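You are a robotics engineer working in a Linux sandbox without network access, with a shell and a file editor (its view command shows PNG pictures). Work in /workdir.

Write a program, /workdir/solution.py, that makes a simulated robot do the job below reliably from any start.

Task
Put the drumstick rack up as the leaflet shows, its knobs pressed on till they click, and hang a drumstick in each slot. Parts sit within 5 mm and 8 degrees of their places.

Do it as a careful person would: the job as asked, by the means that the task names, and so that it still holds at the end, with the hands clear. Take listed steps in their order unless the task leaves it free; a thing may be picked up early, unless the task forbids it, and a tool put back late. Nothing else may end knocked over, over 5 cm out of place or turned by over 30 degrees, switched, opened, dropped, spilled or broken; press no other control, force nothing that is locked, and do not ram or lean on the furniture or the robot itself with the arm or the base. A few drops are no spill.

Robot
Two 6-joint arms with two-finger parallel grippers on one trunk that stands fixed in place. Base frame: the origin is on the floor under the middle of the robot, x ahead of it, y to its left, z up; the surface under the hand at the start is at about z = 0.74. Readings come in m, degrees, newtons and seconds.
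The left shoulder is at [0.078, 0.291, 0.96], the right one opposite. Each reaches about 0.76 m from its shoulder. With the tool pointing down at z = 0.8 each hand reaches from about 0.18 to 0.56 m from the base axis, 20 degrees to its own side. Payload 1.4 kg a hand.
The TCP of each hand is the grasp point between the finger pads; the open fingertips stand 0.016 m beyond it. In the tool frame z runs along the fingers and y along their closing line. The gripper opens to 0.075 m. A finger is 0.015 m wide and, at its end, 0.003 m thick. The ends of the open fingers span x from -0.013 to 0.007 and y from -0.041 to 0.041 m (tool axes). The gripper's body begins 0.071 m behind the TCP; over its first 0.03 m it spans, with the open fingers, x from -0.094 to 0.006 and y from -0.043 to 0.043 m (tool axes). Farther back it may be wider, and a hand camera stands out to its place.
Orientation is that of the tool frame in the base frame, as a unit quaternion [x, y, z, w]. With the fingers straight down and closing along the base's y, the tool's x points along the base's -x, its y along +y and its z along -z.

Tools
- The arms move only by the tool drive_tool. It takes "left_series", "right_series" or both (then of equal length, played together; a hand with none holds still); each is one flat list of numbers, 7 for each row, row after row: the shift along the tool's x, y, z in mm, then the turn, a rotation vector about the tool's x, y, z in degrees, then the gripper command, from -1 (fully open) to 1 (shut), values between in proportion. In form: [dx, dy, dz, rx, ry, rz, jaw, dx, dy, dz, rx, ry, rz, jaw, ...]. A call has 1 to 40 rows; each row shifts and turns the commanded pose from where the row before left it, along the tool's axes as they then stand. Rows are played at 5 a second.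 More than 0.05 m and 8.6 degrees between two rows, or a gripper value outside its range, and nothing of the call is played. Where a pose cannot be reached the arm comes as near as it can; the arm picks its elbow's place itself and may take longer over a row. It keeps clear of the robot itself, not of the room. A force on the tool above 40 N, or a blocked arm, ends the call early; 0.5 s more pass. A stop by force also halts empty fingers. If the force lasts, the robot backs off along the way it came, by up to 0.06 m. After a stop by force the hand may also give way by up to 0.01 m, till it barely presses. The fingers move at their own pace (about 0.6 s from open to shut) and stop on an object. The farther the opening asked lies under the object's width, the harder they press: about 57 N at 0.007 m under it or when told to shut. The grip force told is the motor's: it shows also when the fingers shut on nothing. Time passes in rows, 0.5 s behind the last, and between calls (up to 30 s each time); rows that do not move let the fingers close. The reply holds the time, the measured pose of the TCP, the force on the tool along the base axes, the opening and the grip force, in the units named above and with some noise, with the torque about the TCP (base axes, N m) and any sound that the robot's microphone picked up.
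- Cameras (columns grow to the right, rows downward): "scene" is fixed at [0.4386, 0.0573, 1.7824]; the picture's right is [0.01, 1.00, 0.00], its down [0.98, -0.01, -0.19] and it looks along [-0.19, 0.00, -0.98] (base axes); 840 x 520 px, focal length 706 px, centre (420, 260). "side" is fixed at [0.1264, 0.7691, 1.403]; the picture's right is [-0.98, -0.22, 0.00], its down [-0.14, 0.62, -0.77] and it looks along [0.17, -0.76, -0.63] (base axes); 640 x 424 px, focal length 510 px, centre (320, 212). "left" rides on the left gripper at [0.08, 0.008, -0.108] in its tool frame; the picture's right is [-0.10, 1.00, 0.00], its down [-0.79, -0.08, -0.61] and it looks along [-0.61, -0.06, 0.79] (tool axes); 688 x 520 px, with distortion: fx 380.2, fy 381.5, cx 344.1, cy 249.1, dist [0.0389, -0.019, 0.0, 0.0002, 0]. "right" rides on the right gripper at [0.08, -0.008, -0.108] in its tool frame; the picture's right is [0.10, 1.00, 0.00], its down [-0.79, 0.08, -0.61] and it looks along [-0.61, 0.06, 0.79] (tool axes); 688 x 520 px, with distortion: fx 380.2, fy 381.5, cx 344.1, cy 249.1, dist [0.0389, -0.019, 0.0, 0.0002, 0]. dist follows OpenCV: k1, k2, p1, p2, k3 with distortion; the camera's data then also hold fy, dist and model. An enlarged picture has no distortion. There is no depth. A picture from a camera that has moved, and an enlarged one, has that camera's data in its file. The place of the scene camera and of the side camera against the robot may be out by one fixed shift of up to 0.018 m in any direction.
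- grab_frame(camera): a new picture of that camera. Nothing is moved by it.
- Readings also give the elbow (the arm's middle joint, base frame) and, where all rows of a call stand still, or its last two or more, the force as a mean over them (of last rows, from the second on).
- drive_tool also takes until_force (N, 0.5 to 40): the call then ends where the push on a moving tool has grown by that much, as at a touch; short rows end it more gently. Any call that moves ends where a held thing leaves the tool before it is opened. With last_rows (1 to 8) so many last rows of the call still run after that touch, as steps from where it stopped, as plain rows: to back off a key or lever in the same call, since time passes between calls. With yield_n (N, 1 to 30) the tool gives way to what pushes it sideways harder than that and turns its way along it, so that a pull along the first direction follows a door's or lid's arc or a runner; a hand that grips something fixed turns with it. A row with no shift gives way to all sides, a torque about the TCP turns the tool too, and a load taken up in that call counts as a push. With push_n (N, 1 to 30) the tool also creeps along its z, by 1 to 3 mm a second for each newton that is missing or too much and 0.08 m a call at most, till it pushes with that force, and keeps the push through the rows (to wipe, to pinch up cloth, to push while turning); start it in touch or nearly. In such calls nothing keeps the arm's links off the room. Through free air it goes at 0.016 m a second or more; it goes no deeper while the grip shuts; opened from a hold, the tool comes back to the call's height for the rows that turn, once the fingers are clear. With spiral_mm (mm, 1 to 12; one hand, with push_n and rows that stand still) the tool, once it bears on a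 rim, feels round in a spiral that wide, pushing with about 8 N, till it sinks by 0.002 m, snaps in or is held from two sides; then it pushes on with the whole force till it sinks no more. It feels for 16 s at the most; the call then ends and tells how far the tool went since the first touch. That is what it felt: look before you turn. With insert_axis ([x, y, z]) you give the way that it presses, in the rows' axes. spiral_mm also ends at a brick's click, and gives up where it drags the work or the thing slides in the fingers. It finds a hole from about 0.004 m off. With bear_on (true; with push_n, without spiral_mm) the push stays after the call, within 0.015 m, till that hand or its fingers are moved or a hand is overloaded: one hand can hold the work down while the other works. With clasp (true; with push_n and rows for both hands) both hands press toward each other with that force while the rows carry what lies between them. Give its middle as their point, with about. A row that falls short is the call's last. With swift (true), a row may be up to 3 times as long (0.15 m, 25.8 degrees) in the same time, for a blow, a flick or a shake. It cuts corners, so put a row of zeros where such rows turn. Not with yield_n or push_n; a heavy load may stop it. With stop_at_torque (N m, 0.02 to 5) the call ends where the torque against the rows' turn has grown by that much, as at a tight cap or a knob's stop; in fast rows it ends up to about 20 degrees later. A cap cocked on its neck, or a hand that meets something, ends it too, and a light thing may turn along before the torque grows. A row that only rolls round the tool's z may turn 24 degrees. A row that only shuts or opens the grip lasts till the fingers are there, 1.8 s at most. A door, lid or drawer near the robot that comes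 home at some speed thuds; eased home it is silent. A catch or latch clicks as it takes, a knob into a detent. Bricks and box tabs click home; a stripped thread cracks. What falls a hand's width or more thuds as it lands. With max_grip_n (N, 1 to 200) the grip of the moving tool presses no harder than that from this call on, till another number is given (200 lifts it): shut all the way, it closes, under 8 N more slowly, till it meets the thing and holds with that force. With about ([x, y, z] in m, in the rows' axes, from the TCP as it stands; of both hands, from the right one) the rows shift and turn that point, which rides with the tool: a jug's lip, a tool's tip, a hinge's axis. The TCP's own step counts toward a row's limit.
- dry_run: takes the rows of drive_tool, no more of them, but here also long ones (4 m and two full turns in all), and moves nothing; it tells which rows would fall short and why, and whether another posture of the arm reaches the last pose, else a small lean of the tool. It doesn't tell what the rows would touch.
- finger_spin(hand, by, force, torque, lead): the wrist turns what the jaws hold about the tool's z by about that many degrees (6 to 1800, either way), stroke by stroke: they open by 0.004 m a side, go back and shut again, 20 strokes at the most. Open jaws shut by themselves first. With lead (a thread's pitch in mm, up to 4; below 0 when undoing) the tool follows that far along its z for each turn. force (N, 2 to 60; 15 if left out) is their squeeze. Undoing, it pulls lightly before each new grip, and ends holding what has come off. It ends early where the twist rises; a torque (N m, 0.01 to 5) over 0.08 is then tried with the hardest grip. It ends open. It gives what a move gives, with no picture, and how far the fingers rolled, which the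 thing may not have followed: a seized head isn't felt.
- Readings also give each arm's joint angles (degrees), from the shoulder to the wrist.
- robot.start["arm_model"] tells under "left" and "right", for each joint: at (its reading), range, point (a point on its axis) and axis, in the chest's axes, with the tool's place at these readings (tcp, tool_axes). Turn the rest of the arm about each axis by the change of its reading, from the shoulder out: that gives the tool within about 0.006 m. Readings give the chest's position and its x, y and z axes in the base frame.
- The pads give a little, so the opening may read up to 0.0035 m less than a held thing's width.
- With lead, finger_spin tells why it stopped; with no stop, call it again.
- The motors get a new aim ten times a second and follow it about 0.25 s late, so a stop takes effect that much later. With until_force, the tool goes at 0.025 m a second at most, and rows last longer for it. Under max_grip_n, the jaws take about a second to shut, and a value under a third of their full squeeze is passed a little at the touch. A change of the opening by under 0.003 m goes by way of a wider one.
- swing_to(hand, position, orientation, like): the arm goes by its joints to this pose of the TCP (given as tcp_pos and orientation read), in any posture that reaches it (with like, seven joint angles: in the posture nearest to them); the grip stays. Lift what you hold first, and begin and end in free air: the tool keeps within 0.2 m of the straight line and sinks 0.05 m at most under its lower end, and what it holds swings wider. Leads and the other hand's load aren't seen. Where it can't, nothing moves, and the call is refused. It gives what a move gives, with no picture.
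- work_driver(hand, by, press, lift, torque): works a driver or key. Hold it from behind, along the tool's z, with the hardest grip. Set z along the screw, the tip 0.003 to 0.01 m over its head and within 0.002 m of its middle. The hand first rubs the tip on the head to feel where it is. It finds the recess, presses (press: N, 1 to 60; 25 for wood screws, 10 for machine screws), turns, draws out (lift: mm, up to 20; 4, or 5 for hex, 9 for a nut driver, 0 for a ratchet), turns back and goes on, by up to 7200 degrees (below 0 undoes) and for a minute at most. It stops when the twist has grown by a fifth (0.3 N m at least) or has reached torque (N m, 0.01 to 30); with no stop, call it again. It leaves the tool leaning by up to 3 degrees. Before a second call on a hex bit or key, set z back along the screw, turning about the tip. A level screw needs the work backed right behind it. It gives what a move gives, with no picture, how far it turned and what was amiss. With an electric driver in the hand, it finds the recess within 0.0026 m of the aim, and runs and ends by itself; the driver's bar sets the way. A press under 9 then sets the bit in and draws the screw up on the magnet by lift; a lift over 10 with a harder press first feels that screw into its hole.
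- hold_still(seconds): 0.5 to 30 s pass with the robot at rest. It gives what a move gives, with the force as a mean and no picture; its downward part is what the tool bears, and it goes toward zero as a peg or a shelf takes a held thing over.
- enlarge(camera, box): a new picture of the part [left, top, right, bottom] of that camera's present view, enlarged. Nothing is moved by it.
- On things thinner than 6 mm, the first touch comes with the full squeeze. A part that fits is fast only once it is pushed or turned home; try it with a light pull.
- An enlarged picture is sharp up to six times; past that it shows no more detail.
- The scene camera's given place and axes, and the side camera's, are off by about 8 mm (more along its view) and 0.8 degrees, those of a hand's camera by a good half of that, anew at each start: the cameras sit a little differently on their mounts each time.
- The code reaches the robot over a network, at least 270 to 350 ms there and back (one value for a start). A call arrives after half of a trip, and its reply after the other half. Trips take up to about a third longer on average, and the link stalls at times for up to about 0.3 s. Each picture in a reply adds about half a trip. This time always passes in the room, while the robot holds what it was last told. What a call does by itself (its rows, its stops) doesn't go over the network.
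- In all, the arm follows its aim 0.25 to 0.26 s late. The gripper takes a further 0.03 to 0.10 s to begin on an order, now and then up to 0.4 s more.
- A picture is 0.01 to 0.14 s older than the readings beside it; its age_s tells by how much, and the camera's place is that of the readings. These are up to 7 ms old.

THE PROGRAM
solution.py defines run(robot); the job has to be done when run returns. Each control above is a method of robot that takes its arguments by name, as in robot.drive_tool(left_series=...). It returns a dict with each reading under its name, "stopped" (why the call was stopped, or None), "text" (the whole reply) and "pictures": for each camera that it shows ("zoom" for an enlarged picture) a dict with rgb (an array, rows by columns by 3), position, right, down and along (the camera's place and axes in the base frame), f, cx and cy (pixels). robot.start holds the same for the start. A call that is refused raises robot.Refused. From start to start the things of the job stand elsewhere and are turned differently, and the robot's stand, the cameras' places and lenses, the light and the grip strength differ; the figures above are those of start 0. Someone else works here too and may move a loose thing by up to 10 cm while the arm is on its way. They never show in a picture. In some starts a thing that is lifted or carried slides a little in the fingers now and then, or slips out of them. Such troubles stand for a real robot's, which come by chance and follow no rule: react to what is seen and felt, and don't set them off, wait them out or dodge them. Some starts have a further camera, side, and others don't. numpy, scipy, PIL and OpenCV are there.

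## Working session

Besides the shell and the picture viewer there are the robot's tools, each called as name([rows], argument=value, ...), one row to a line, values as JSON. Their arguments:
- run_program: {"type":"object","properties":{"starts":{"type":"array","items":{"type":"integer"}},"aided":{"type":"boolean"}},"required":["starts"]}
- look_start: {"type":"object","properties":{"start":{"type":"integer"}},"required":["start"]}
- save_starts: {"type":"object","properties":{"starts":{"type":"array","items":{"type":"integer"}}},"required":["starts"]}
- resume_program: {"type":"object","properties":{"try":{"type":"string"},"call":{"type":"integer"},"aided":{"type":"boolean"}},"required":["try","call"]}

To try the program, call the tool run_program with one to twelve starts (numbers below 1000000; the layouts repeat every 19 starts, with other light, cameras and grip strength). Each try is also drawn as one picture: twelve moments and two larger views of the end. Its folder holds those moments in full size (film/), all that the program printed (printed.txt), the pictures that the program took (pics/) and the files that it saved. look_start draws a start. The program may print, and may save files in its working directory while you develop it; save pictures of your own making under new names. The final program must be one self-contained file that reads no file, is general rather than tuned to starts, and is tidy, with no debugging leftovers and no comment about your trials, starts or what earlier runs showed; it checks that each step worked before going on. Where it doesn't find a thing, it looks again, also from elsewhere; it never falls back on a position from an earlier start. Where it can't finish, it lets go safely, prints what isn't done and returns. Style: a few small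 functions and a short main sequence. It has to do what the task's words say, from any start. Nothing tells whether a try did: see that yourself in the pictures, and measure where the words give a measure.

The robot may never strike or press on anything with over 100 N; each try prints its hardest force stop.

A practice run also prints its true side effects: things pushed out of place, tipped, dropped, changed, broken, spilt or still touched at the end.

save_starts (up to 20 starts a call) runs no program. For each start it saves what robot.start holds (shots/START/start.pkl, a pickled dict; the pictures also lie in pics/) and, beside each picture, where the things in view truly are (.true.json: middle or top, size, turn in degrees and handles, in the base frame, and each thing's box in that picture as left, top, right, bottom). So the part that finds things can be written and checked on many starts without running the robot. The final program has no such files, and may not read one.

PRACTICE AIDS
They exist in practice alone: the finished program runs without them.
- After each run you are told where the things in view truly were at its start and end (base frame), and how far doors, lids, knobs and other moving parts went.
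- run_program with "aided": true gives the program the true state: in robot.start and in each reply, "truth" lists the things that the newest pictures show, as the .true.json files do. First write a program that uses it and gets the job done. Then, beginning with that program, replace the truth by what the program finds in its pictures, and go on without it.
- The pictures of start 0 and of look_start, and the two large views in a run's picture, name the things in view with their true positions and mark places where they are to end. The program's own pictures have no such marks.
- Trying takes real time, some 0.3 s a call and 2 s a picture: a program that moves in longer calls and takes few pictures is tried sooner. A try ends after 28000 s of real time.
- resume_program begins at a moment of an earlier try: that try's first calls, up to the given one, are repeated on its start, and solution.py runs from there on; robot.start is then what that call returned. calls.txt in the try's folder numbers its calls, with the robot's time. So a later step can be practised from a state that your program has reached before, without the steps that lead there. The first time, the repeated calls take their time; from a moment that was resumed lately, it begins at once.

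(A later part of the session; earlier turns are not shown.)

run_program(starts=[10,5], aided=true)

```text
start 10: the program ran to its end; ended at 10 s after 14 calls; force stops 0; side effects: none; picture: runs/003_start10/film.png
truly, at the start (base frame, m): rack post middle [0.42, -0.21, 0.77], turned -90.0 degrees; rack post middle [0.42, -0.275, 0.77], turned -90.0 degrees; slotted bar middle [0.275, 0.02, 0.766], turned -90.0 degrees; chicken drumstick middle [0.273, 0.349, 0.775], turned 3.0 degrees; chicken drumstick middle [0.324, 0.311, 0.775], turned 176.0 degrees; chicken drumstick middle [0.372, 0.349, 0.775], turned 2.0 degrees; chicken drumstick middle [0.414, 0.311, 0.775], turned -175.0 degrees; chicken drumstick middle [0.468, 0.349, 0.775], turned -2.0 degrees; post knob middle [0.33, -0.052, 0.764], turned -84.0 degrees; post knob middle [0.427, -0.372, 0.764], turned 68.0 degrees; steel chicken tray middle [0.37, 0.33, 0.761], turned -90.0 degrees; drip pan middle [0.42, 0.02, 0.771], turned -90.0 degrees; long yellow board middle [0.37, 0.04, 0.755], turned -90.0 degrees; drumstick rack leaflet middle [0.62, 0.04, 0.873], turned -90.0 degrees
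truly, at the end (base frame, m): rack post middle [0.42, -0.21, 0.77], turned -90.0 degrees; rack post middle [0.42, -0.275, 0.77], turned -90.0 degrees; slotted bar middle [0.275, 0.02, 0.766], turned -90.0 degrees; chicken drumstick middle [0.273, 0.349, 0.775], turned 3.0 degrees; chicken drumstick middle [0.324, 0.311, 0.775], turned 176.0 degrees; chicken drumstick middle [0.372, 0.349, 0.775], turned 2.0 degrees; chicken drumstick middle [0.414, 0.311, 0.775], turned -175.0 degrees; chicken drumstick middle [0.468, 0.349, 0.775], turned -2.0 degrees; post knob middle [0.33, -0.052, 0.764], turned -84.0 degrees; post knob middle [0.427, -0.372, 0.764], turned 68.0 degrees; steel chicken tray middle [0.37, 0.33, 0.761], turned -90.0 degrees
'down': array([-0.7583, -0.5699, -0.3165]), 'along': array([ 0.253 ,  0.1901, -0.9486]), 'f': 3714.6, 'cx': 841.2, 'cy': 145.6, 'age_s': 0.118, 'rgb': (520, 840, 3)}
sock [328, 157, 418, 225] 7.65 times; it has an f, cx and cy of its own {'position': array([ 0.1027, -0.1594,  1.788 ]), 'right': array([ 0.6008, -0.7994,  0.    ]), 'down': array([-0.7583, -0.5699, -0.3165]), 'along': array([ 0.253 ,  0.1901, -0.9486]), 'f': 5462.6, 'cx': 779.4, 'cy': 787.6, 'age_s': 0.093, 'rgb': (520, 840, 3)}
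drum [178, 141, 308, 238] 5.36 times; it has an f, cx and cy of its own {'position': array([ 0.1027, -0.1594,  1.788 ]), 'right': array([ 0.6008, -0.7994,  0.    ]), 'down': array([-0.7583, -0.5699, -0.3165]), 'along': array([ 0.253 ,  0.1901, -0.9486]), 'f': 3829.5, 'cx': 1368.9, 'cy': 637.9, 'age_s': 0.082, 'rgb': (520, 840, 3)}
taken
leaf [143, 77, 366, 244] 2.54 times; it has an f, cx and cy of its own {'position': array([-0.425 ,  0.8067,  1.5778]), 'right': array([-0.6882, -0.7255,  0.    ]), 'down': array([-0.4031,  0.3824, -0.8314]), 'along': array([ 0.6032, -0.5722, -0.5556]), 'f': 1478.8, 'cx': 486.3, 'cy': 342.8, 'age_s': 0.089, 'rgb': (424, 640, 3)}
posts [349, 158, 423, 214] 7.57 times; it has an f, cx and cy of its own {'position': array([-0.425 ,  0.8067,  1.5778]), 'right': array([-0.6882, -0.7255,  0.    ]), 'down': array([-0.4031,  0.3824, -0.8314]), 'along': array([ 0.6032, -0.5722, -0.5556]), 'f': 4410.1, 'cx': -179.7, 'cy': 408.9, 'age_s': 0.067, 'rgb': (424, 640, 3)}
bar [281, 237, 373, 306] 6.14 times; it has an f, cx and cy of its own {'position': array([-0.425 ,  0.8067,  1.5778]), 'right': array([-0.6882, -0.7255,  0.    ]), 'down': array([-0.4031,  0.3824, -0.8314]), 'along': array([ 0.6032, -0.5722, -0.5556]), 'f': 3579.2, 'cx': 277.0, 'cy': -153.6, 'age_s': 0.129, 'rgb': (424, 640, 3)}
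sock [236, 227, 298, 273] 9.22 times; it has an f, cx and cy of its own {'position': array([-0.425 ,  0.8067,  1.5778]), 'right': array([-0.6882, -0.7255,  0.    ]), 'down': array([-0.4031,  0.3824, -0.8314]), 'along': array([ 0.6032, -0.5722, -0.5556]), 'f': 5368.8, 'cx': 808.5, 'cy': -138.3, 'age_s': 0.124, 'rgb': (424, 640, 3)}
drum [192, 271, 293, 346] 5.65 times; it has an f, cx and cy of its own {'position': array([-0.425 ,  0.8067,  1.5778]), 'right': array([-0.6882, -0.7255,  0.    ]), 'down': array([-0.4031,  0.3824, -0.8314]), 'along': array([ 0.6032, -0.5722, -0.5556]), 'f': 3292.9, 'cx': 758.1, 'cy': -333.5, 'age_s': 0.109, 'rgb': (424, 640, 3)}

start 5: the program ran to its end; ended at 10 s after 14 calls; force stops 0; side effects: none; picture: runs/003_start5/film.png
truly, at the start (base frame, m): rack post middle [0.42, -0.21, 0.77], turned -90.0 degrees; rack post middle [0.42, -0.275, 0.77], turned -90.0 degrees; slotted bar middle [0.275, 0.02, 0.766], turned -90.0 degrees; chicken drumstick middle [0.273, 0.349, 0.775], turned 3.0 degrees; chicken drumstick middle [0.324, 0.311, 0.775], turned 176.0 degrees; chicken drumstick middle [0.372, 0.349, 0.775], turned 2.0 degrees; chicken drumstick middle [0.414, 0.311, 0.775], turned -175.0 degrees; chicken drumstick middle [0.468, 0.349, 0.775], turned -2.0 degrees; post knob middle [0.26, -0.176, 0.764], turned 31.0 degrees; post knob middle [0.276, -0.314, 0.764], turned 166.0 degrees; long yellow board middle [0.37, 0.04, 0.755], turned -90.0 degrees; drip pan middle [0.42, 0.02, 0.771], turned -90.0 degrees; steel chicken tray middle [0.37, 0.33, 0.761], turned -90.0 degrees; drumstick rack leaflet middle [0.625, 0.012, 0.873], turned -90.0 degrees
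truly, at the end (base frame, m): rack post middle [0.42, -0.21, 0.77], turned -90.0 degrees; rack post middle [0.42, -0.275, 0.77], turned -90.0 degrees; slotted bar middle [0.275, 0.02, 0.766], turned -90.0 degrees; chicken drumstick middle [0.273, 0.349, 0.775], turned 3.0 degrees; chicken drumstick middle [0.324, 0.311, 0.775], turned 176.0 degrees; chicken drumstick middle [0.372, 0.349, 0.775], turned 2.0 degrees; chicken drumstick middle [0.414, 0.311, 0.775], turned -175.0 degrees; chicken drumstick middle [0.468, 0.349, 0.775], turned -2.0 degrees; post knob middle [0.26, -0.176, 0.764], turned 31.0 degrees; post knob middle [0.276, -0.314, 0.764], turned 166.0 degrees; steel chicken tray middle [0.37, 0.33, 0.761], turned -90.0 degrees
713, -0.2378,  0.    ]), 'down': array([-0.2347,  0.9584, -0.1622]), 'along': array([ 0.0386, -0.1575, -0.9868]), 'f': 4702.0, 'cx': 456.2, 'cy': 0.0, 'age_s': 0.089, 'rgb': (520, 840, 3)}
sock [297, 279, 371, 335] 9.29 times; it has an f, cx and cy of its own {'position': array([0.2314, 0.2579, 2.1172]), 'right': array([-0.9713, -0.2378,  0.    ]), 'down': array([-0.2347,  0.9584, -0.1622]), 'along': array([ 0.0386, -0.1575, -0.9868]), 'f': 6633.2, 'cx': 1218.6, 'cy': -176.4, 'age_s': 0.077, 'rgb': (520, 840, 3)}
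drum [320, 366, 428, 447] 6.42 times; it has an f, cx and cy of its own {'position': array([0.2314, 0.2579, 2.1172]), 'right': array([-0.9713, -0.2378,  0.    ]), 'down': array([-0.2347,  0.9584, -0.1622]), 'along': array([ 0.0386, -0.1575, -0.9868]), 'f': 4585.9, 'cx': 715.3, 'cy': -680.5, 'age_s': 0.075, 'rgb': (520, 840, 3)}
taken
leaf [20, 71, 358, 324] 1.68 times; it has an f, cx and cy of its own {'position': array([0.1071, 0.8692, 1.0542]), 'right': array([-0.9461, -0.3239,  0.    ]), 'down': array([-0.0685,  0.2001, -0.9774]), 'along': array([ 0.3165, -0.9247, -0.2115]), 'f': 976.1, 'cx': 536.3, 'cy': 236.3, 'age_s': 0.092, 'rgb': (424, 640, 3)}
posts [301, 192, 400, 265] 5.81 times; it has an f, cx and cy of its own {'position': array([0.1071, 0.8692, 1.0542]), 'right': array([-0.9461, -0.3239,  0.    ]), 'down': array([-0.0685,  0.2001, -0.9774]), 'along': array([ 0.3165, -0.9247, -0.2115]), 'f': 3383.1, 'cx': 142.8, 'cy': 116.2, 'age_s': 0.103, 'rgb': (424, 640, 3)}
bar [308, 244, 452, 352] 3.93 times; it has an f, cx and cy of its own {'position': array([0.1071, 0.8692, 1.0542]), 'right': array([-0.9461, -0.3239,  0.    ]), 'down': array([-0.0685,  0.2001, -0.9774]), 'along': array([ 0.3165, -0.9247, -0.2115]), 'f': 2286.7, 'cx': 84.4, 'cy': -125.6, 'age_s': 0.077, 'rgb': (424, 640, 3)}
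sock [219, 258, 320, 334] 5.58 times; it has an f, cx and cy of its own {'position': array([0.1071, 0.8692, 1.0542]), 'right': array([-0.9461, -0.3239,  0.    ]), 'down': array([-0.0685,  0.2001, -0.9774]), 'along': array([ 0.3165, -0.9247, -0.2115]), 'f': 3249.5, 'cx': 601.7, 'cy': -256.6, 'age_s': 0.099, 'rgb': (424, 640, 3)}
drum [218, 284, 406, 424] 3.03 times; it has an f, cx and cy of its own {'position': array([0.1071, 0.8692, 1.0542]), 'right': array([-0.9461, -0.3239,  0.    ]), 'down': array([-0.0685,  0.2001, -0.9774]), 'along': array([ 0.3165, -0.9247, -0.2115]), 'f': 1764.0, 'cx': 344.2, 'cy': -218.1, 'age_s': 0.087, 'rgb': (424, 640, 3)}
```

```bash
cd /workdir; ls -R runs/003_start10; cat runs/003_start10/calls.txt | cut -c1-200; head -c 7000 runs/003_start10/printed.txt | cut -c1-700
```

```text
runs/003_start10:
calls.txt
film
film.png
pics
printed.txt
solution.py

runs/003_start10/film:
00_0s.png
01_0s.png
02_4s.png
03_4s.png
04_4s.png
05_4s.png
06_9s.png
07_9s.png
08_9s.png
09_9s.png
10_10s.png
11_10s.png

runs/003_start10/pics:
000_left.json
000_left.png
000_right.json
000_right.png
000_scene.json
000_scene.png
000_side.json
000_side.png
003_scene.json
003_scene.png
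004_zoom.json
004_zoom.png
005_zoom.json
005_zoom.png
006_zoom.json
006_zoom.png
007_zoom.json
007_zoom.png
008_zoom.json
008_zoom.png
009_side.json
009_side.png
010_zoom.json
010_zoom.png
011_zoom.json
011_zoom.png
012_zoom.json
012_zoom.png
013_zoom.json
013_zoom.png
015_zoom.json
015_zoom.png
1 1.5 s swing_to
2 3.5 s swing_to
3 3.8 s grab_frame
4 4.4 s enlarge
5 5.0 s enlarge
6 5.5 s enlarge
7 6.0 s enlarge
8 6.6 s enlarge
9 7.2 s grab_frame
10 7.7 s enlarge
11 8.2 s enlarge
12 8.8 s enlarge
13 9.3 s enlarge
14 9.8 s enlarge
['Refused', 'start']
dict_keys(['stopped', 'text', 'time_s', 'left_tcp_pos', 'left_orientation', 'left_wrist_force', 'left_moment', 'left_opening', 'left_grip_force', 'left_joint angles', 'left_elbow', 'right_tcp_pos', 'right_orientation', 'right_wrist_force', 'right_moment', 'right_opening', 'right_grip_force', 'right_joint angles', 'right_elbow', 'chest position', 'chest axes', 'truth', 'pictures', 'arm_model'])
[{'name': 'rack post', 'centre': [0.42, -0.21, 0.77], 'size': [0.012, 0.012, 0.16], 'yaw': -90.0, 'tilt': 90, 'foot_top_z': [0.763, 0.777]}, {'name': 'rack post', 'centre': [0.42, -0.275, 0.77], 'size': [0.012, 0.012, 0.16], 'yaw': -90.0, 'tilt': 90, 'foot_top_z': [0.763, 0.777]}, {'name': 'slotted bar', 'centre': [0.275, 0.02, 0.766], 'size': [0.336, 0.048, 0.009], 'yaw': -90.0, 'tilt': 0, 'foot_top_z': [0.762, 0.771]}, {'name': 'chicken drumstick', 'centre': [0.273, 0.349, 0.775], 'size': [0.046, 0.038, 0.126], 'yaw': 3.0, 'tilt': 94, 'foot_top_z': [0.751, 0.799]}, {'name': 'chicken drumstick', 'centre': [0.324, 0.311, 0.775], 'size': [0.046, 0.038, 0.126], 'yaw': 176.0, 'tilt': 94, 'foot_
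time_s: 1.5
left_tcp_pos: [0.2502, 0.5211, 1.019]
left_orientation: [-0.003, 1.0, 0.004, -0.002]
left_wrist_force: [-1.2, -1.0, -1.2]
left_moment: [0.04, 0.01, 0.02]
left_opening: 0.075
left_grip_force: 0.0
left_joint angles: [-43.1, 11.4, 0.0, 83.2, 85.2, 90.5, -42.9]
left_elbow: [0.113, 0.349, 1.219]
right_tcp_pos: [0.323, -0.0896, 0.97]
right_orientation: [-0.002, 1.0, -0.001, 0.003]
right_wrist_force: [0.6, -0.5, -0.2]
right_moment: [-0.01, 0.0, 0.04]
right_opening: 0.075
right_grip_force: 0.1
right_joint angles: [34.6, 22.0, 0.0, 80.4, 77.3, 90.3, 34.3]
right_elbow: [0.158, -0.232, 1.2049]
chest position: [-0.0001, 0.0001, 0.9598]
chest axes: [[1.0, 0.0001, 0.0], [-0.0001, 1.0, 0.0], [0.0, 0.0, 1.0]]
time_s: 3.5
left_tcp_pos: [0.2503, 0.5206, 1.0191]
left_orientation: [-0.002, 1.0, 0.004, -0.002]
left_wrist_force: [-0.8, -0.5, -1.0]
left_moment: [0.04, -0.01, 0.01]
left_opening: 0.075
left_grip_force: 0.1
left_joint angles: [-43.1, 11.4, 0.0, 83.1, 85.3, 90.5, -42.8]
left_elbow: [0.113, 0.349, 1.219]
right_tcp_pos: [0.2503, -0.5213, 1.0198]
right_orientation: [0.003, 1.0, -0.005, -0.002]
right_wrist_force: [2.0, -1.5, 0.8]
right_moment: [-0.05, 0.0, 0.0]
right_opening: 0.075
right_grip_force: 0.0
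right_joint angles: [-43.1, 11.5, 0.0, 82.9, 85.4, 90.5, -42.8]
right_elbow: [0.113, -0.35, 1.2189]
chest position: [-0.0001, 0.0001, 0.9598]
chest axes: [[1.0, -0.0002, 0.0], [0.0002, 1.0, 0.0], [0.0, 0.0, 1.0]]
taken
leaf [331, 0, 717, 255] 2.04 times; it has an f, cx and cy of its own {'position': array([ 0.1027, -0.1594,  1.788 ]), 'right': array([ 0.6008, -0.7994,  0.    ]), 'down': array([-0.7583, -0.5699, -0.3165]), 'along': array([ 0.253 ,  0.1901, -0.9486]), 'f': 1456.7, 'cx': 207.9, 'cy': 530.2, 'age_s': 0.105, 'rgb': (520, 840, 3)}
posts [527, 296, 666, 400] 5.00 times; it has an f, cx and cy of its own {'position': array([ 0.1027, -0.1594,  1.788 ]), 'right': array([ 0.6008, -0.7994,  0.    ]), 'down': array([-0.7583, -0.5699, -0.3165]), 'along': array([ 0.253 ,  0.1901, -0.9486]), 'f': 3571.7, 'cx': -462.5, 'cy': -180.0, 'age_s': 0.113, 'rgb': (520, 840, 3)}
bar [272, 232, 406, 332] 5.20 times; it has an f, cx and cy of its own {'position': array([ 0.1027, -0.1594,  1.788 ]), 'right': array([ 0.6008, -0.7994,  0.    ]), 'down': array([-0.7583, -0.5699, -0.3165]), 'along': array([ 0.253 ,  0.1901, -0.9486]), 'f': 3714.6, 'cx': 841.2, 'cy': 145.6, 'age_s': 0.118, 'rgb': (520, 840, 3)}
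sock [328, 157, 418, 225] 7.65 times; it has an f, cx and cy of its own {'position': array([ 0.1027, -0.1594,  1.788 ]), 'right': array([ 0.6008, -0.7994,  0.    ]), 'down': array([-0.7583, -0.5699, -0.3165]), 'along': array([ 0.253 ,  0.1901, -0.9486]), 'f': 5462.6, 'cx': 779.4, 'cy': 787.6, 'age_s': 0.093, 'rgb': (520, 840, 3)}
drum [178, 141, 308, 238] 5.36 times; it has an f, cx and cy of its own {'position': array([ 0.1027, -0.1594,  1.788 ]), 'right': array([ 0.6008, -0.7994,  0.    ]), 'down': array([-0.7583, -0.5699, -0.3165]), 'along': array([ 0.253 ,  0.1901, -0.9486]), 'f': 3829.5, 'cx': 1368.9, 'cy': 637.9, 'age_s': 0.082, 'rgb': (520, 840, 3)}
taken
leaf [143, 77, 366, 244] 2.54 times; it has an f, cx and cy of its own {'position': array([-0.425 ,  0.8067,  1.5778]), 'right': array([-0.6882, -0.7255,  0.    ]), 'down': array([-0.4031,  0.3824, -0.8314]), 'along': array([ 0.6032, -0.5722, -0.5556]), 'f': 1478.8, 'cx': 486.3, 'cy': 342.8, 'age_s': 0.089, 'rgb': (424, 640, 3)}
posts [349, 158, 423, 214] 7.57 times; it has an f, cx and cy of its own {'position': array([-0.425 ,  0.8067,  1.5778]), 'right': array([-0.6882, -0.7255,  0.    ]), 'down': array([-0.4031,  0.3824, -0.8314]), 'along': array([ 0.6032, -0.5722, -0.5556]), 'f': 4410.1, 'cx': -179.7, 'cy': 408.9, 'age_s': 0.067, 'rgb': (424, 640, 3)}
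bar [281, 237, 373, 306] 6.14 times; it has an f, cx and cy of its own {'position': array([-0.425 ,  0.8067,  1.5778]), 'right': array([-0.6882, -0.7255,  0.    ]), 'down': array([-0.4031,  0.3824, -0.8314]), 'along': array([ 0.6032, -0.5722, -0.5556]), 'f': 3579.2, 'cx': 277.0, 'cy': -153.6, 'age_s': 0.129, 'rgb': (424, 640, 3)}
sock [236, 227, 298, 273] 9.22 times; it has an f, cx and cy of its own {'position': array([-0.425 ,  0.8067,  1.5778]), 'right': array([-0.6882, -0.7255,  0.    ]), 'down': array([-0.4031,  0.3824, -0.8314]), 'along': array([ 0.6032, -0.5722, -0.5556]), 'f': 5368.8, 'cx': 808.5, 'cy': -138.3, 'age_s': 0.124, 'rgb': (424, 640, 3)}
drum [192, 271, 293, 346] 5.65 times; it has an f, cx and cy of its own {'position': array([-0.425 ,  0.806
```

```bash
cd /workdir; cat > tmp/mont.py <<'E'
import sys,cv2,numpy as np
# usage: mont.py out cols width files...
out,cols,w=sys.argv[1],int(sys.argv[2]),int(sys.argv[3]); fs=sys.argv[4:]
ims=[]
for f in fs:
    im=cv2.imread(f); s=w/im.shape[1]
    im=cv2.resize(im,(w,int(round(im.shape[0]*s))),interpolation=cv2.INTER_AREA if s<1 else cv2.INTER_CUBIC)
    cv2.putText(im,f.split('/')[-1][:-4],(4,14),0,0.5,(0,0,255),1); ims.append(im)
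h=max(i.shape[0] for i in ims)
ims=[np.pad(i,((0,h-i.shape[0]),(0,0),(0,0))) for i in ims]
while len(ims)%cols: ims.append(np.zeros_like(ims[0]))
cv2.imwrite(out,np.vstack([np.hstack(ims[i:i+cols]) for i in range(0,len(ims),cols)]))
E
P=runs/003_start10/pics; Q=runs/003_start5/pics; python3 tmp/mont.py tmp/a.png 2 840 $P/004_zoom.png $P/005_zoom.png $P/006_zoom.png $P/007_zoom.png $P/008_zoom.png $Q/004_zoom.png;  python3 tmp/mont.py tmp/b.png 2 760 $Q/01[0-5]_zoom.png $Q/005_zoom.png
```

```text
(no output)
```

View /workdir/tmp/a.png

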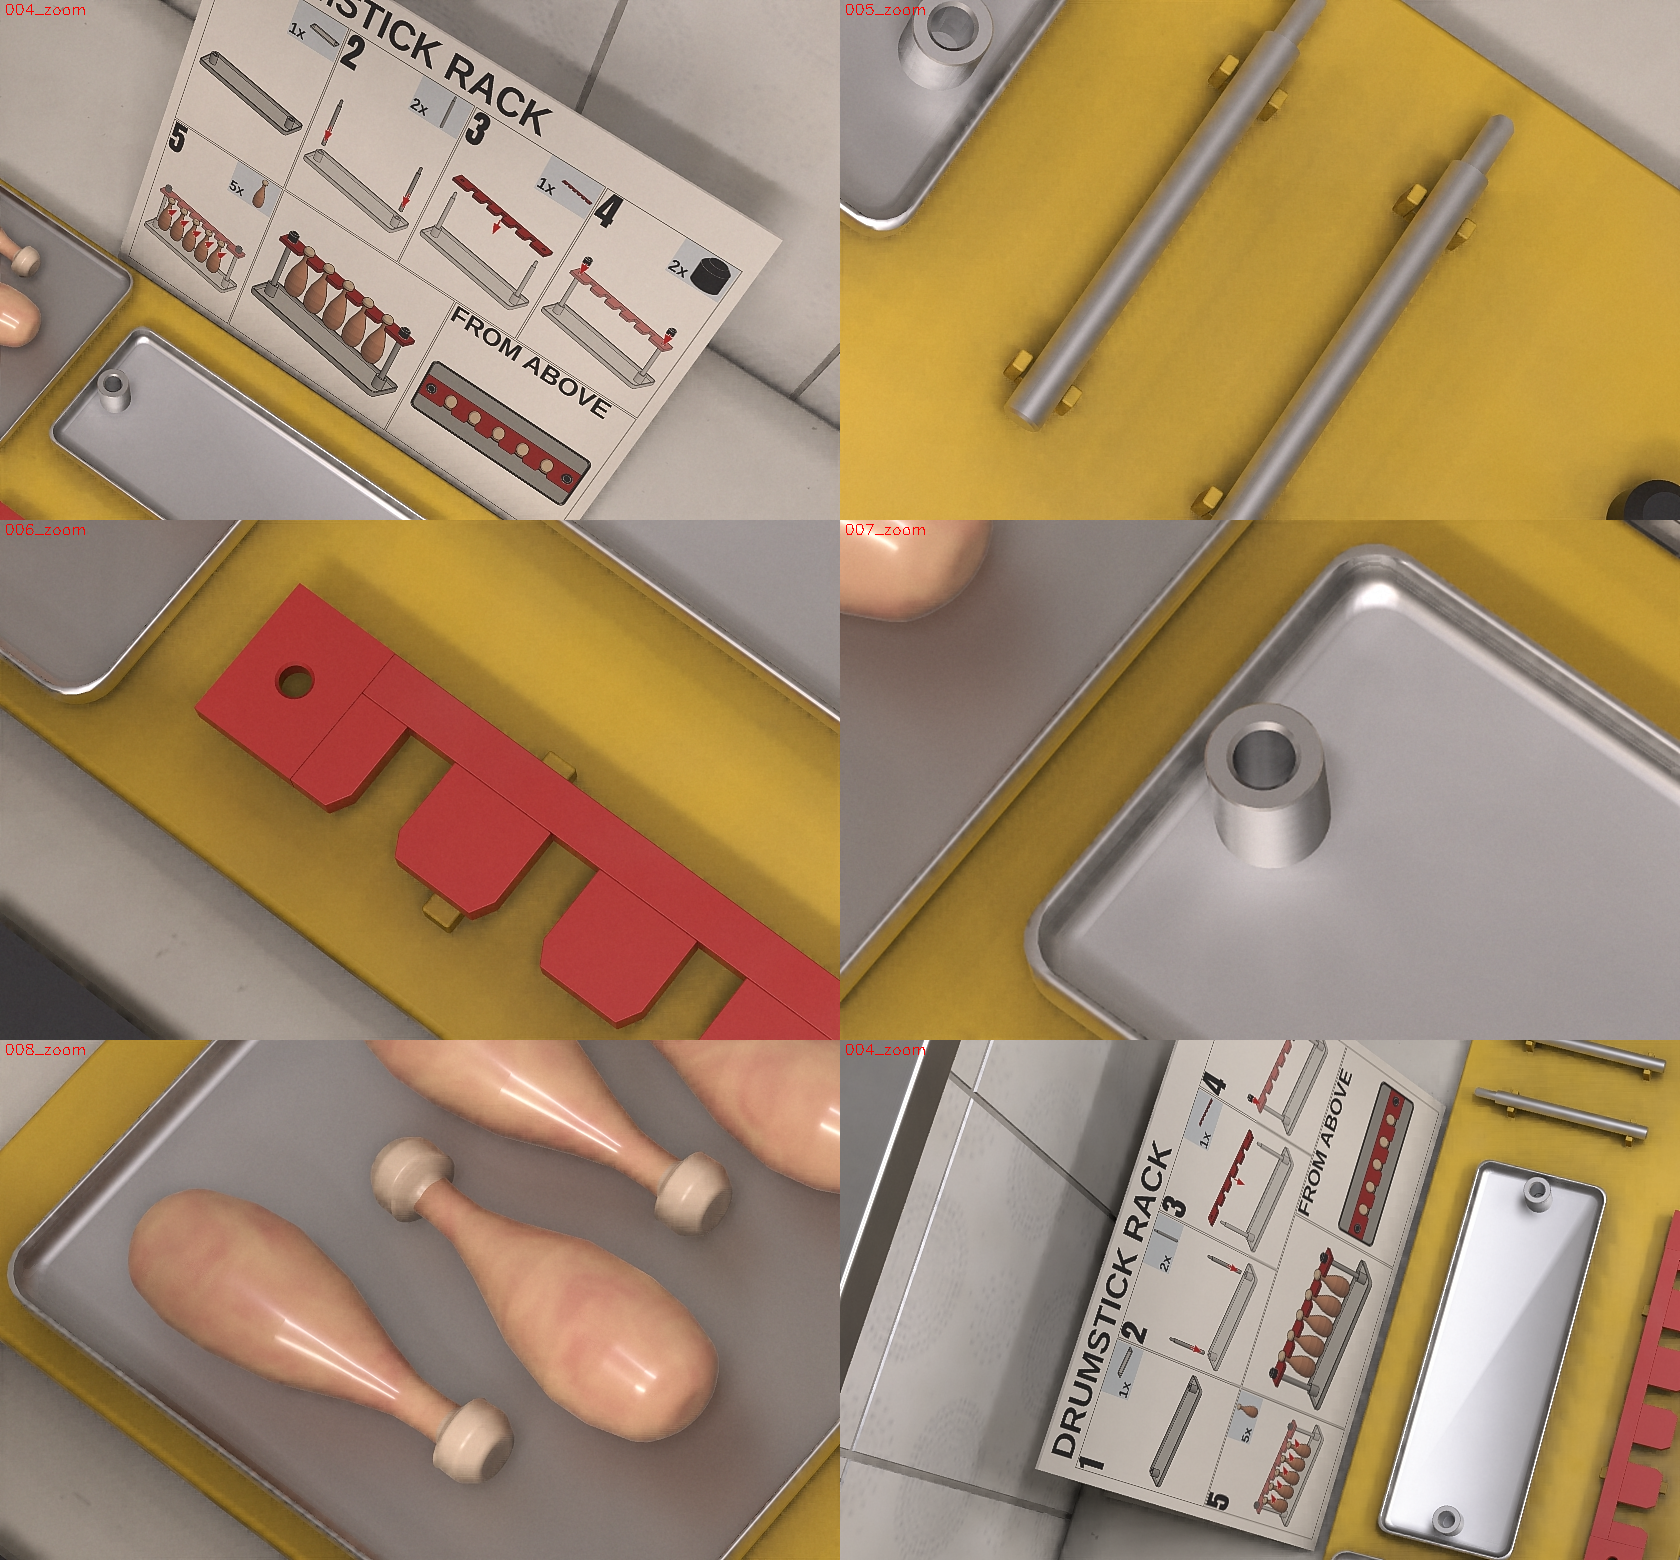

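View /workdir/tmp/b.png

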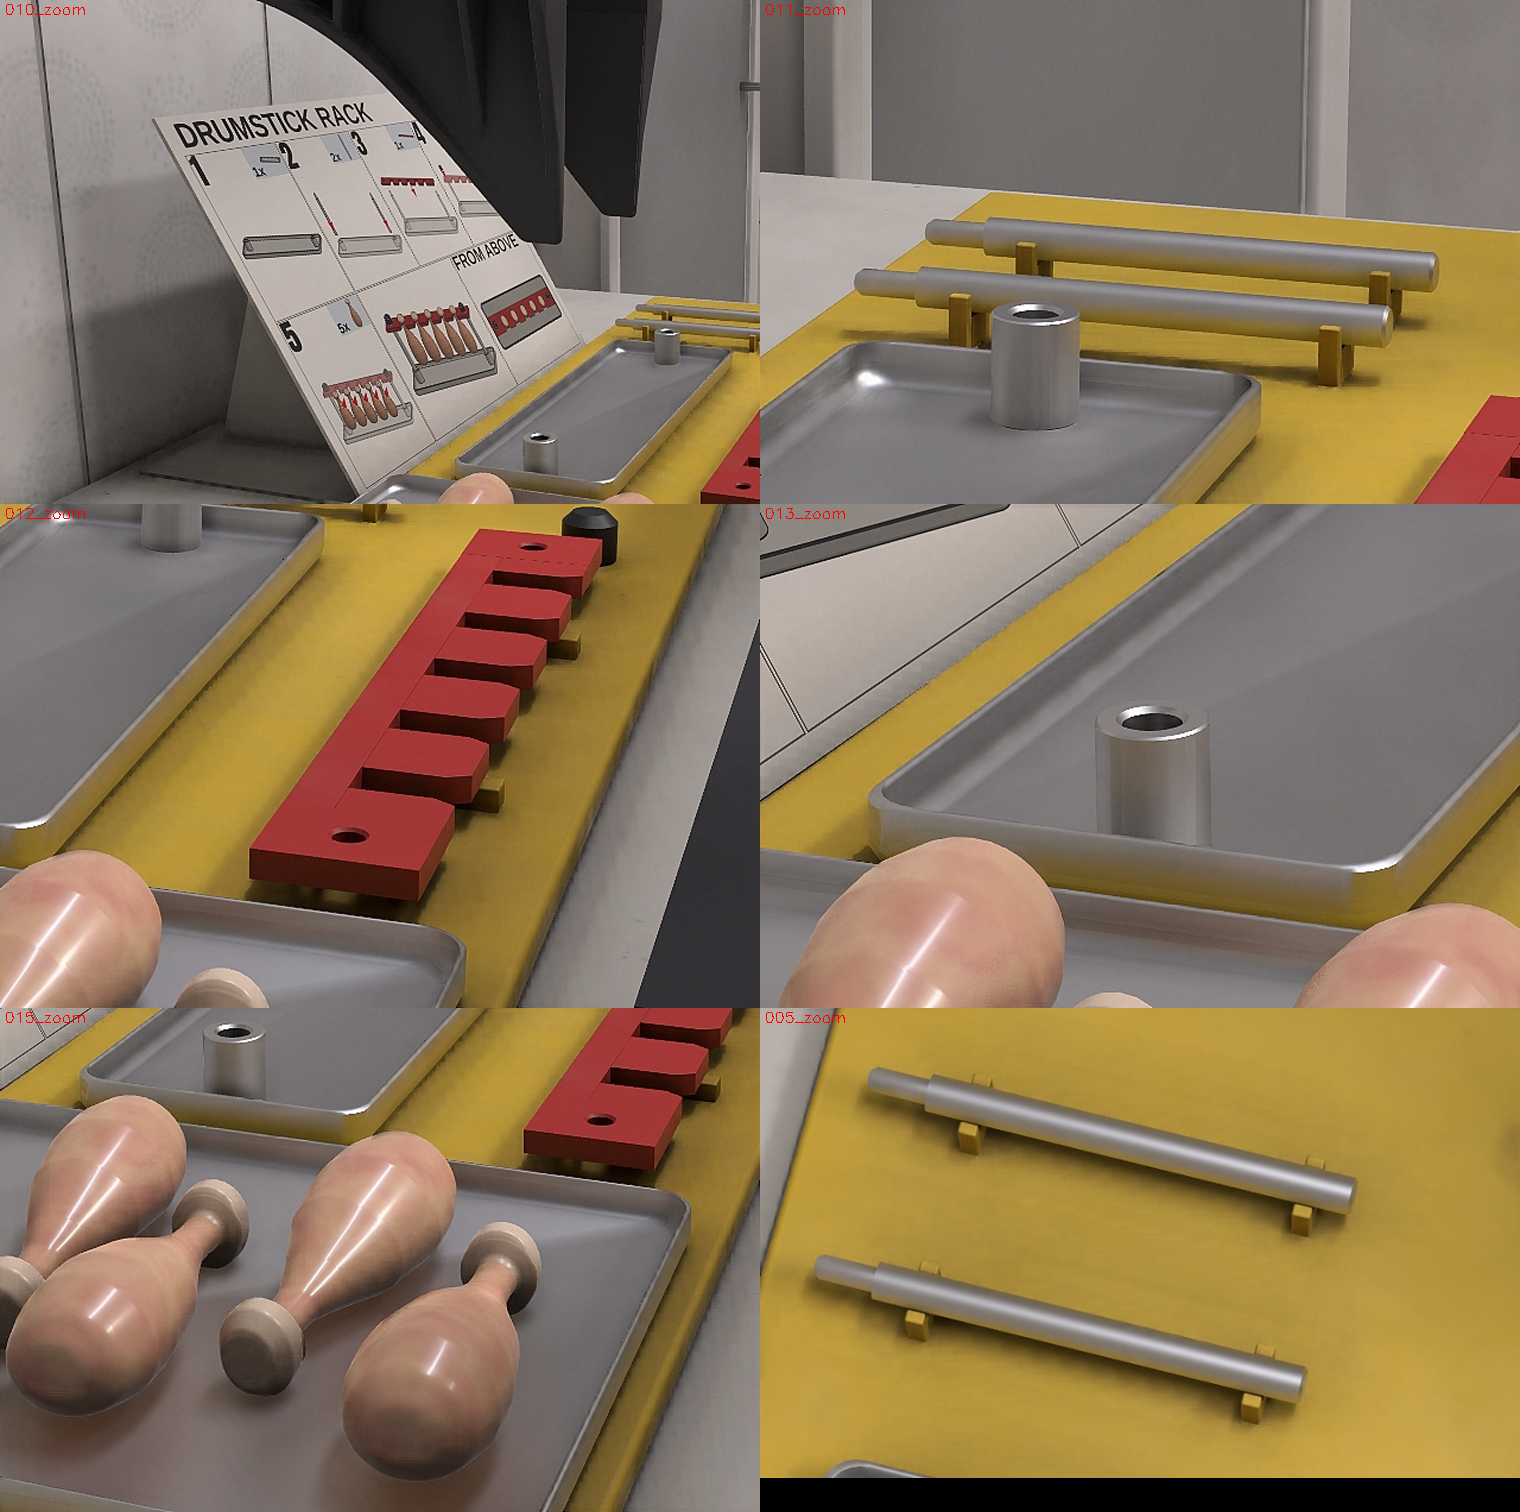

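```bash
cd /workdir; cat > tmp/kin0.py <<'E'
import pickle,numpy as np
from scipy.spatial.transform import Rotation as Rot
np.set_printoptions(precision=4,suppress=True,linewidth=150)
def zero(m):
    idx=[0,1,3,4,5,6]
    at=np.radians(m['at'])[idx]; P=np.array(m['point'])[idx]; A=np.array(m['axis'])[idx]
    q0=np.radians([0,0,90,0,90,0])
    T=np.eye(4); Ps=[];As=[]
    for i in range(6):
        Ps.append(T[:3,:3]@P[i]+T[:3,3]); As.append(T[:3,:3]@A[i])
        R=Rot.from_rotvec(A[i]/np.linalg.norm(A[i])*(q0[i]-at[i])).as_matrix()
        M=np.eye(4);M[:3,:3]=R;M[:3,3]=P[i]-R@P[i];T=T@M
    return np.array(Ps),np.array(As),T[:3,:3]@m['tcp']+T[:3,3],T[:3,:3]@np.array(m['tool_axes']).T
for i in (0,13):
  s=pickle.load(open(f'shots/{i}/start.pkl','rb'))
  for h in ('left','right'):
    P,A,t,R=zero(s['arm_model'][h]); print(i,h);print(np.hstack([P,A]));print(t);print(R)
E
python3 tmp/kin0.py
```

```text
0 left
[[ 0.06    0.3    -0.0409  0.      0.     -1.    ]
 [ 0.08    0.3     0.     -0.0001  1.      0.    ]
 [ 0.08    0.2999  0.264  -0.0001  1.      0.    ]
 [ 0.3249  0.3     0.324  -0.0001  1.      0.    ]
 [ 0.399   0.3     0.3635 -0.0001 -0.      1.    ]
 [ 0.4342  0.3     0.324  -1.     -0.0001  0.    ]]
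[0.5652 0.3    0.28  ]
[[-0.     -0.0001  1.    ]
 [ 0.0001  1.      0.0001]
 [-1.      0.0001 -0.    ]]
0 right
[[ 0.06   -0.3    -0.0409  0.      0.      1.    ]
 [ 0.0799 -0.3     0.     -0.      1.      0.    ]
 [ 0.08   -0.2999  0.264  -0.      1.     -0.    ]
 [ 0.325  -0.2999  0.324  -0.      1.     -0.    ]
 [ 0.399  -0.2999  0.3635  0.0001  0.     -1.    ]
 [ 0.4343 -0.3     0.324   1.     -0.0001  0.0001]]
[ 0.5653 -0.3     0.28  ]
[[ 0.0001  0.      1.    ]
 [-0.      1.     -0.0001]
 [-1.     -0.      0.0001]]
13 left
[[ 0.06    0.3    -0.0409  0.      0.     -1.    ]
 [ 0.08    0.3     0.     -0.0001  1.      0.    ]
 [ 0.08    0.3     0.264  -0.0001  1.     -0.    ]
 [ 0.325   0.3     0.324  -0.0001  1.      0.    ]
 [ 0.399   0.3001  0.3635  0.      0.      1.    ]
 [ 0.4343  0.3001  0.324  -1.     -0.0002  0.0001]]
[0.5654 0.3001 0.28  ]
[[-0.     -0.0001  1.    ]
 [ 0.      1.      0.0002]
 [-1.     -0.     -0.0001]]
13 right
[[ 0.06   -0.3    -0.0409  0.      0.      1.    ]
 [ 0.0799 -0.3     0.     -0.      1.      0.    ]
 [ 0.08   -0.3     0.2641 -0.      1.     -0.    ]
 [ 0.3249 -0.3     0.324  -0.      1.     -0.    ]
 [ 0.3989 -0.3     0.3636  0.0002 -0.0001 -1.    ]
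 [ 0.4342 -0.3     0.3241  1.      0.0001  0.0001]]
[ 0.5652 -0.3     0.2801]
[[ 0.0001 -0.0001  1.    ]
 [-0.0001  1.      0.0001]
 [-1.     -0.0001  0.0001]]
```

```bash
cd /workdir; mkdir -p dev; cat > dev/kin.py <<'E'
import numpy as np
from scipy.spatial.transform import Rotation as Rot
def rot(axis,deg):
    a={'x':[1,0,0],'y':[0,1,0],'z':[0,0,1]}[axis] if isinstance(axis,str) else axis
    a=np.array(a,float); return Rot.from_rotvec(a/np.linalg.norm(a)*np.radians(deg)).as_matrix()
DOWN=np.diag([-1.,1,-1])
def pose(R,p):
    T=np.eye(4);T[:3,:3]=R;T[:3,3]=p;return T
def tool(yaw=0,pitch=0,roll=0):
    return rot('z',yaw)@rot('y',-pitch)@DOWN@rot('z',roll)
LO=np.array([-148,-88,2,-88,2,-118.]);HI=np.array([173,118,175,88,178,118.])
def ik(hand,T):
    s=1 if hand=='right' else -1
    R=T[:3,:3]; W=T[:3,3]-0.1663*R[:,2]-0.044*R[:,0]-[0.06,-0.3*s,0.96]
    a=np.arctan2(W[1],W[0]); M=rot('z',-np.degrees(a))@R
    z=M[:,2]; pitch=np.arctan2(-z[2],z[0]); side=np.arcsin(np.clip(z[1],-1,1))
    N=(rot('y',np.degrees(pitch))@rot('z',np.degrees(side))).T@M
    roll=np.arctan2(N[2,1],N[1,1])
    r=np.hypot(W[0],W[1])-0.02-0.074*np.cos(pitch); h=W[2]+0.074*np.sin(pitch)
    L1,L2,off=0.264,np.hypot(0.245,0.06),np.arctan2(0.06,0.245)
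    c=(r*r+h*h-L1*L1-L2*L2)/(2*L1*L2)
    if abs(c)>1: return None
    b=np.arccos(c); q2=np.arctan2(r,h)-np.arctan2(L2*np.sin(b),L1+L2*np.cos(b)); q3=b+off
    return np.degrees([s*a,q2,q3,pitch-(q2+q3-np.pi/2),np.pi/2-s*side,s*roll])
def fk(hand,q,all=False):
    s=1 if hand=='right' else -1
    T=pose(rot('z',s*q[0]),[0.06,-0.3*s,0.96]);out=[T]
    for M in (pose(rot('y',q[1]),[0.02,0,0]),pose(rot('y',q[2]-90),[0,0,0.264]),pose(rot('y',q[3]),[0.245,0,0.06]),pose(rot('z',s*(90-q[4])),[0.074,0,0]),pose(rot('x',s*q[5]),[0,0,0]),pose(rot('y',90),[0.1663,0,-0.044])):
        T=T@M;out.append(T)
    return out if all else T
def margin(hand,T):
    q=ik(hand,T)
    return -99 if q is None else min((q-LO).min(),(HI-q).min(),q[2]-25)
E
cat > tmp/t.py <<'E'
import sys;sys.path.insert(0,'dev')
from kin import *
np.set_printoptions(precision=1,suppress=True,linewidth=150)
print(ik('left',pose(Rot.from_quat([0.003, 1.0, 0.001, -0.002]).as_matrix(),[0.2954, 0.1537, 1.0297])))
print(ik('right',pose(Rot.from_quat([-0.002, 1.0, 0.001, 0.004]).as_matrix(),[0.2688, -0.0558, 0.9698])))
T=pose(tool(30,40,20),[.4,0,.9]);print(np.abs(fk('left',ik('left',T))-T).max(),np.abs(fk('right',ik('right',T))-T).max())
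def show(n,h,T):
    q=ik(h,T)
    print(n,q,None if q is None else np.round(fk(h,q,True)[3][:3,3]*100))
for x,y in ((.42,-.21),(.42,-.275),(.37,-.16),(.42,-.11)):
    for p in (0,-15,-30,-45): show(f'pick {x} {y} {p}','right',pose(tool(0,p),[x+0.0,y,.77]))
for x,y in ((.42,-.13),(.37,-.08),(.42,.17),(.42,.27)):
    yaw=np.degrees(np.arctan2(y+.3,x-.06))
    for p in (90,75,60,45): show(f'ins {x} {y} {p}','right',pose(tool(yaw,p),[x,y,.85]))
    for p in (0,30,45,60): show(f'knob {x} {y} {p}','right',pose(tool(yaw,p),[x,y,.92]))
E
python3 tmp/t.py
```

```text
[27.7 10.8 81.4 88.  90.  27.3]
[44.1 17.1 87.1 75.4 90.2 43.9]
2.636779683484747e-16 2.220446049250313e-16
pick 0.42 -0.21 0 [12.6 44.1 93.2 42.7 90.  12.6] [ 46. -21. 101.]
pick 0.42 -0.21 -15 [11.4 58.5 70.4 65.8 87.1 11. ] [ 52. -21.  99.]
pick 0.42 -0.21 -30 [10.6 79.3 36.5 93.8 84.7  9.2] [ 58. -20.  96.]
pick 0.42 -0.21 -45 None None
pick 0.42 -0.275 0 [ 3.5 42.4 96.3 41.3 90.   3.5] [ 46. -28. 101.]
pick 0.42 -0.275 -15 [ 3.2 56.7 74.1 64.3 89.2  3.1] [ 52. -27.  99.]
pick 0.42 -0.275 -30 [ 3.  75.9 43.6 90.5 88.5  2.6] [ 58. -27.  96.]
pick 0.42 -0.275 -45 None None
pick 0.37 -0.16 0 [ 21.6  38.2 104.1  37.7  90.   21.6] [ 41. -16. 101.]
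pick 0.37 -0.16 -15 [19.5 50.9 85.3 57.9 85.  18.9] [ 47. -15.  99.]
pick 0.37 -0.16 -30 [18.  66.3 63.2 79.3 81.1 15.7] [ 53. -15.  96.]
pick 0.37 -0.16 -45 [ 17.   89.5  26.2 108.   78.1  12.2] [ 57. -15.  91.]
pick 0.42 -0.11 0 [25.2 50.4 81.2 48.4 90.  25.2] [ 46. -11. 101.]
pick 0.42 -0.11 -15 [23.1 66.1 55.1 72.6 84.2 22.4] [ 52. -10.  99.]
pick 0.42 -0.11 -30 None None
pick 0.42 -0.11 -45 None None
ins 0.42 -0.13 90 [  25.3   47.   159.4 -116.4   90.     0. ] [ 20. -23.  89.]
ins 0.42 -0.13 75 [ 25.3  23.7 158.3 -77.1  90.    0. ] [ 22. -22.  95.]
ins 0.42 -0.13 60 [ 25.3  11.6 148.7 -40.3  90.   -0. ] [ 25. -21. 101.]
ins 0.42 -0.13 45 [ 25.3  11.2 134.3 -10.5  90.   -0. ] [ 29. -19. 105.]
knob 0.42 -0.13 0 [25.3 40.1 64.1 75.8 90.   0. ] [ 46. -11. 116.]
knob 0.42 -0.13 30 [ 25.3  11.6 107.9  30.5  90.    0. ] [ 35. -17. 115.]
knob 0.42 -0.13 45 [ 25.3   1.9 125.9   7.2  90.   -0. ] [ 29. -19. 112.]
knob 0.42 -0.13 60 [ 25.3  -3.1 142.  -19.   90.   -0. ] [ 25. -21. 108.]
ins 0.37 -0.08 90 [  35.4   48.9  163.1 -122.    90.    -0. ] [ 17. -22.  89.]
ins 0.37 -0.08 75 [ 35.4  22.5 162.5 -80.   90.    0. ] [ 19. -21.  95.]
ins 0.37 -0.08 60 [ 35.4   8.4 152.9 -41.3  90.    0. ] [ 22. -19. 101.]
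ins 0.37 -0.08 45 [ 35.4   7.7 138.6 -11.3  90.    0. ] [ 26. -16. 105.]
knob 0.37 -0.08 0 [35.4 35.2 72.  72.8 90.   0. ] [ 41.  -5. 116.]
knob 0.37 -0.08 30 [ 35.4   7.9 112.3  29.8  90.    0. ] [ 30. -13. 115.]
knob 0.37 -0.08 45 [ 35.4  -2.  129.8   7.2  90.    0. ] [ 26. -16. 112.]
knob 0.37 -0.08 60 [ 35.4  -7.3 145.7 -18.5  90.    0. ] [ 22. -19. 108.]
ins 0.42 0.17 90 [ 52.5  53.7 111.9 -75.6  90.    0. ] [27. -2. 89.]
ins 0.42 0.17 75 [ 52.5  45.1 108.  -48.2  90.   -0. ] [29. -1. 95.]
ins 0.42 0.17 60 [ 52.5  42.9  96.  -18.9  90.   -0. ] [ 31.   2. 101.]
ins 0.42 0.17 45 [52.5 47.9 75.7 11.4 90.   0. ] [ 34.   6. 105.]
knob 0.42 0.17 0 None None
knob 0.42 0.17 30 None None
knob 0.42 0.17 45 [52.5 43.8 66.7 24.5 90.   0. ] [ 34.   6. 112.]
knob 0.42 0.17 60 [52.5 35.4 90.9 -6.3 90.  -0. ] [ 31.   2. 108.]
ins 0.42 0.27 90 [ 57.7  64.3  85.2 -59.5  90.   -0. ] [29.  7. 89.]
ins 0.42 0.27 75 [ 57.7  58.6  79.6 -33.2  90.   -0. ] [30.  8. 95.]
ins 0.42 0.27 60 [57.7 60.4 62.4 -2.8 90.  -0. ] [ 32.  11. 101.]
ins 0.42 0.27 45 None None
knob 0.42 0.27 0 None None
knob 0.42 0.27 30 None None
knob 0.42 0.27 45 None None
knob 0.42 0.27 60 [57.7 55.6 55.3  9.2 90.  -0. ] [ 32.  11. 108.]
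```

```bash
cd /workdir; cat dev/kin.py > solution.py; cat >> solution.py <<'E'
import time,pickle,os
np.set_printoptions(precision=2,suppress=True,linewidth=150)
def rd(r,h): return pose(Rot.from_quat(r[h+'_orientation']).as_matrix(),r[h+'_tcp_pos'])
def run(robot):
    print(os.getcwd())
    r=robot.swing_to(hand='left',position=[0.25,0.52,1.02],orientation=[0,1,0,0])
    r=robot.swing_to(hand='right',position=[0.38,-0.2,0.9],orientation=[0,1,0,0])
    C=pose(DOWN,[0.38,-0.2,0.9]); first=True
    def go(rows,**k):
        nonlocal C,first
        t=time.time()
        r=robot.drive_tool(right_series=[float(v) for row in rows for v in row],**k)
        for row in rows: C=C@pose(Rot.from_rotvec(np.radians(row[3:6])).as_matrix(),np.array(row[:3])/1000)
        T=rd(r,'right')
        if first: print(r['text'],list(r['pictures'])); first=False
        print(len(rows),rows[0],'t',r['time_s'],'real %.1f'%(time.time()-t),'pos',T[:3,3]*1000,'err',(T[:3,3]-C[:3,3])*1000,np.degrees(Rot.from_matrix(T[:3,:3]@C[:3,:3].T).as_rotvec()),r['right_wrist_force'],r['stopped'])
    Z=[0,0,0,0,0,0,-1]
    go([Z]);go([Z]);go([Z]*3)
    for ax in range(3):
        for sg in (1,-1):
            for i in range(5):
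                row=list(Z);row[ax]=sg*1.0;go([row])
    for ax in range(3):
        for sg in (1,-1):
            row=list(Z);row[ax]=sg*10.0;go([row]*4);go([Z])
    print(robot.dry_run(right_series=[0,0,-300,0,0,0,-1])['text'])
    print(robot.hold_still(seconds=0.5)['text'])
E
```

```text
(no output)
```

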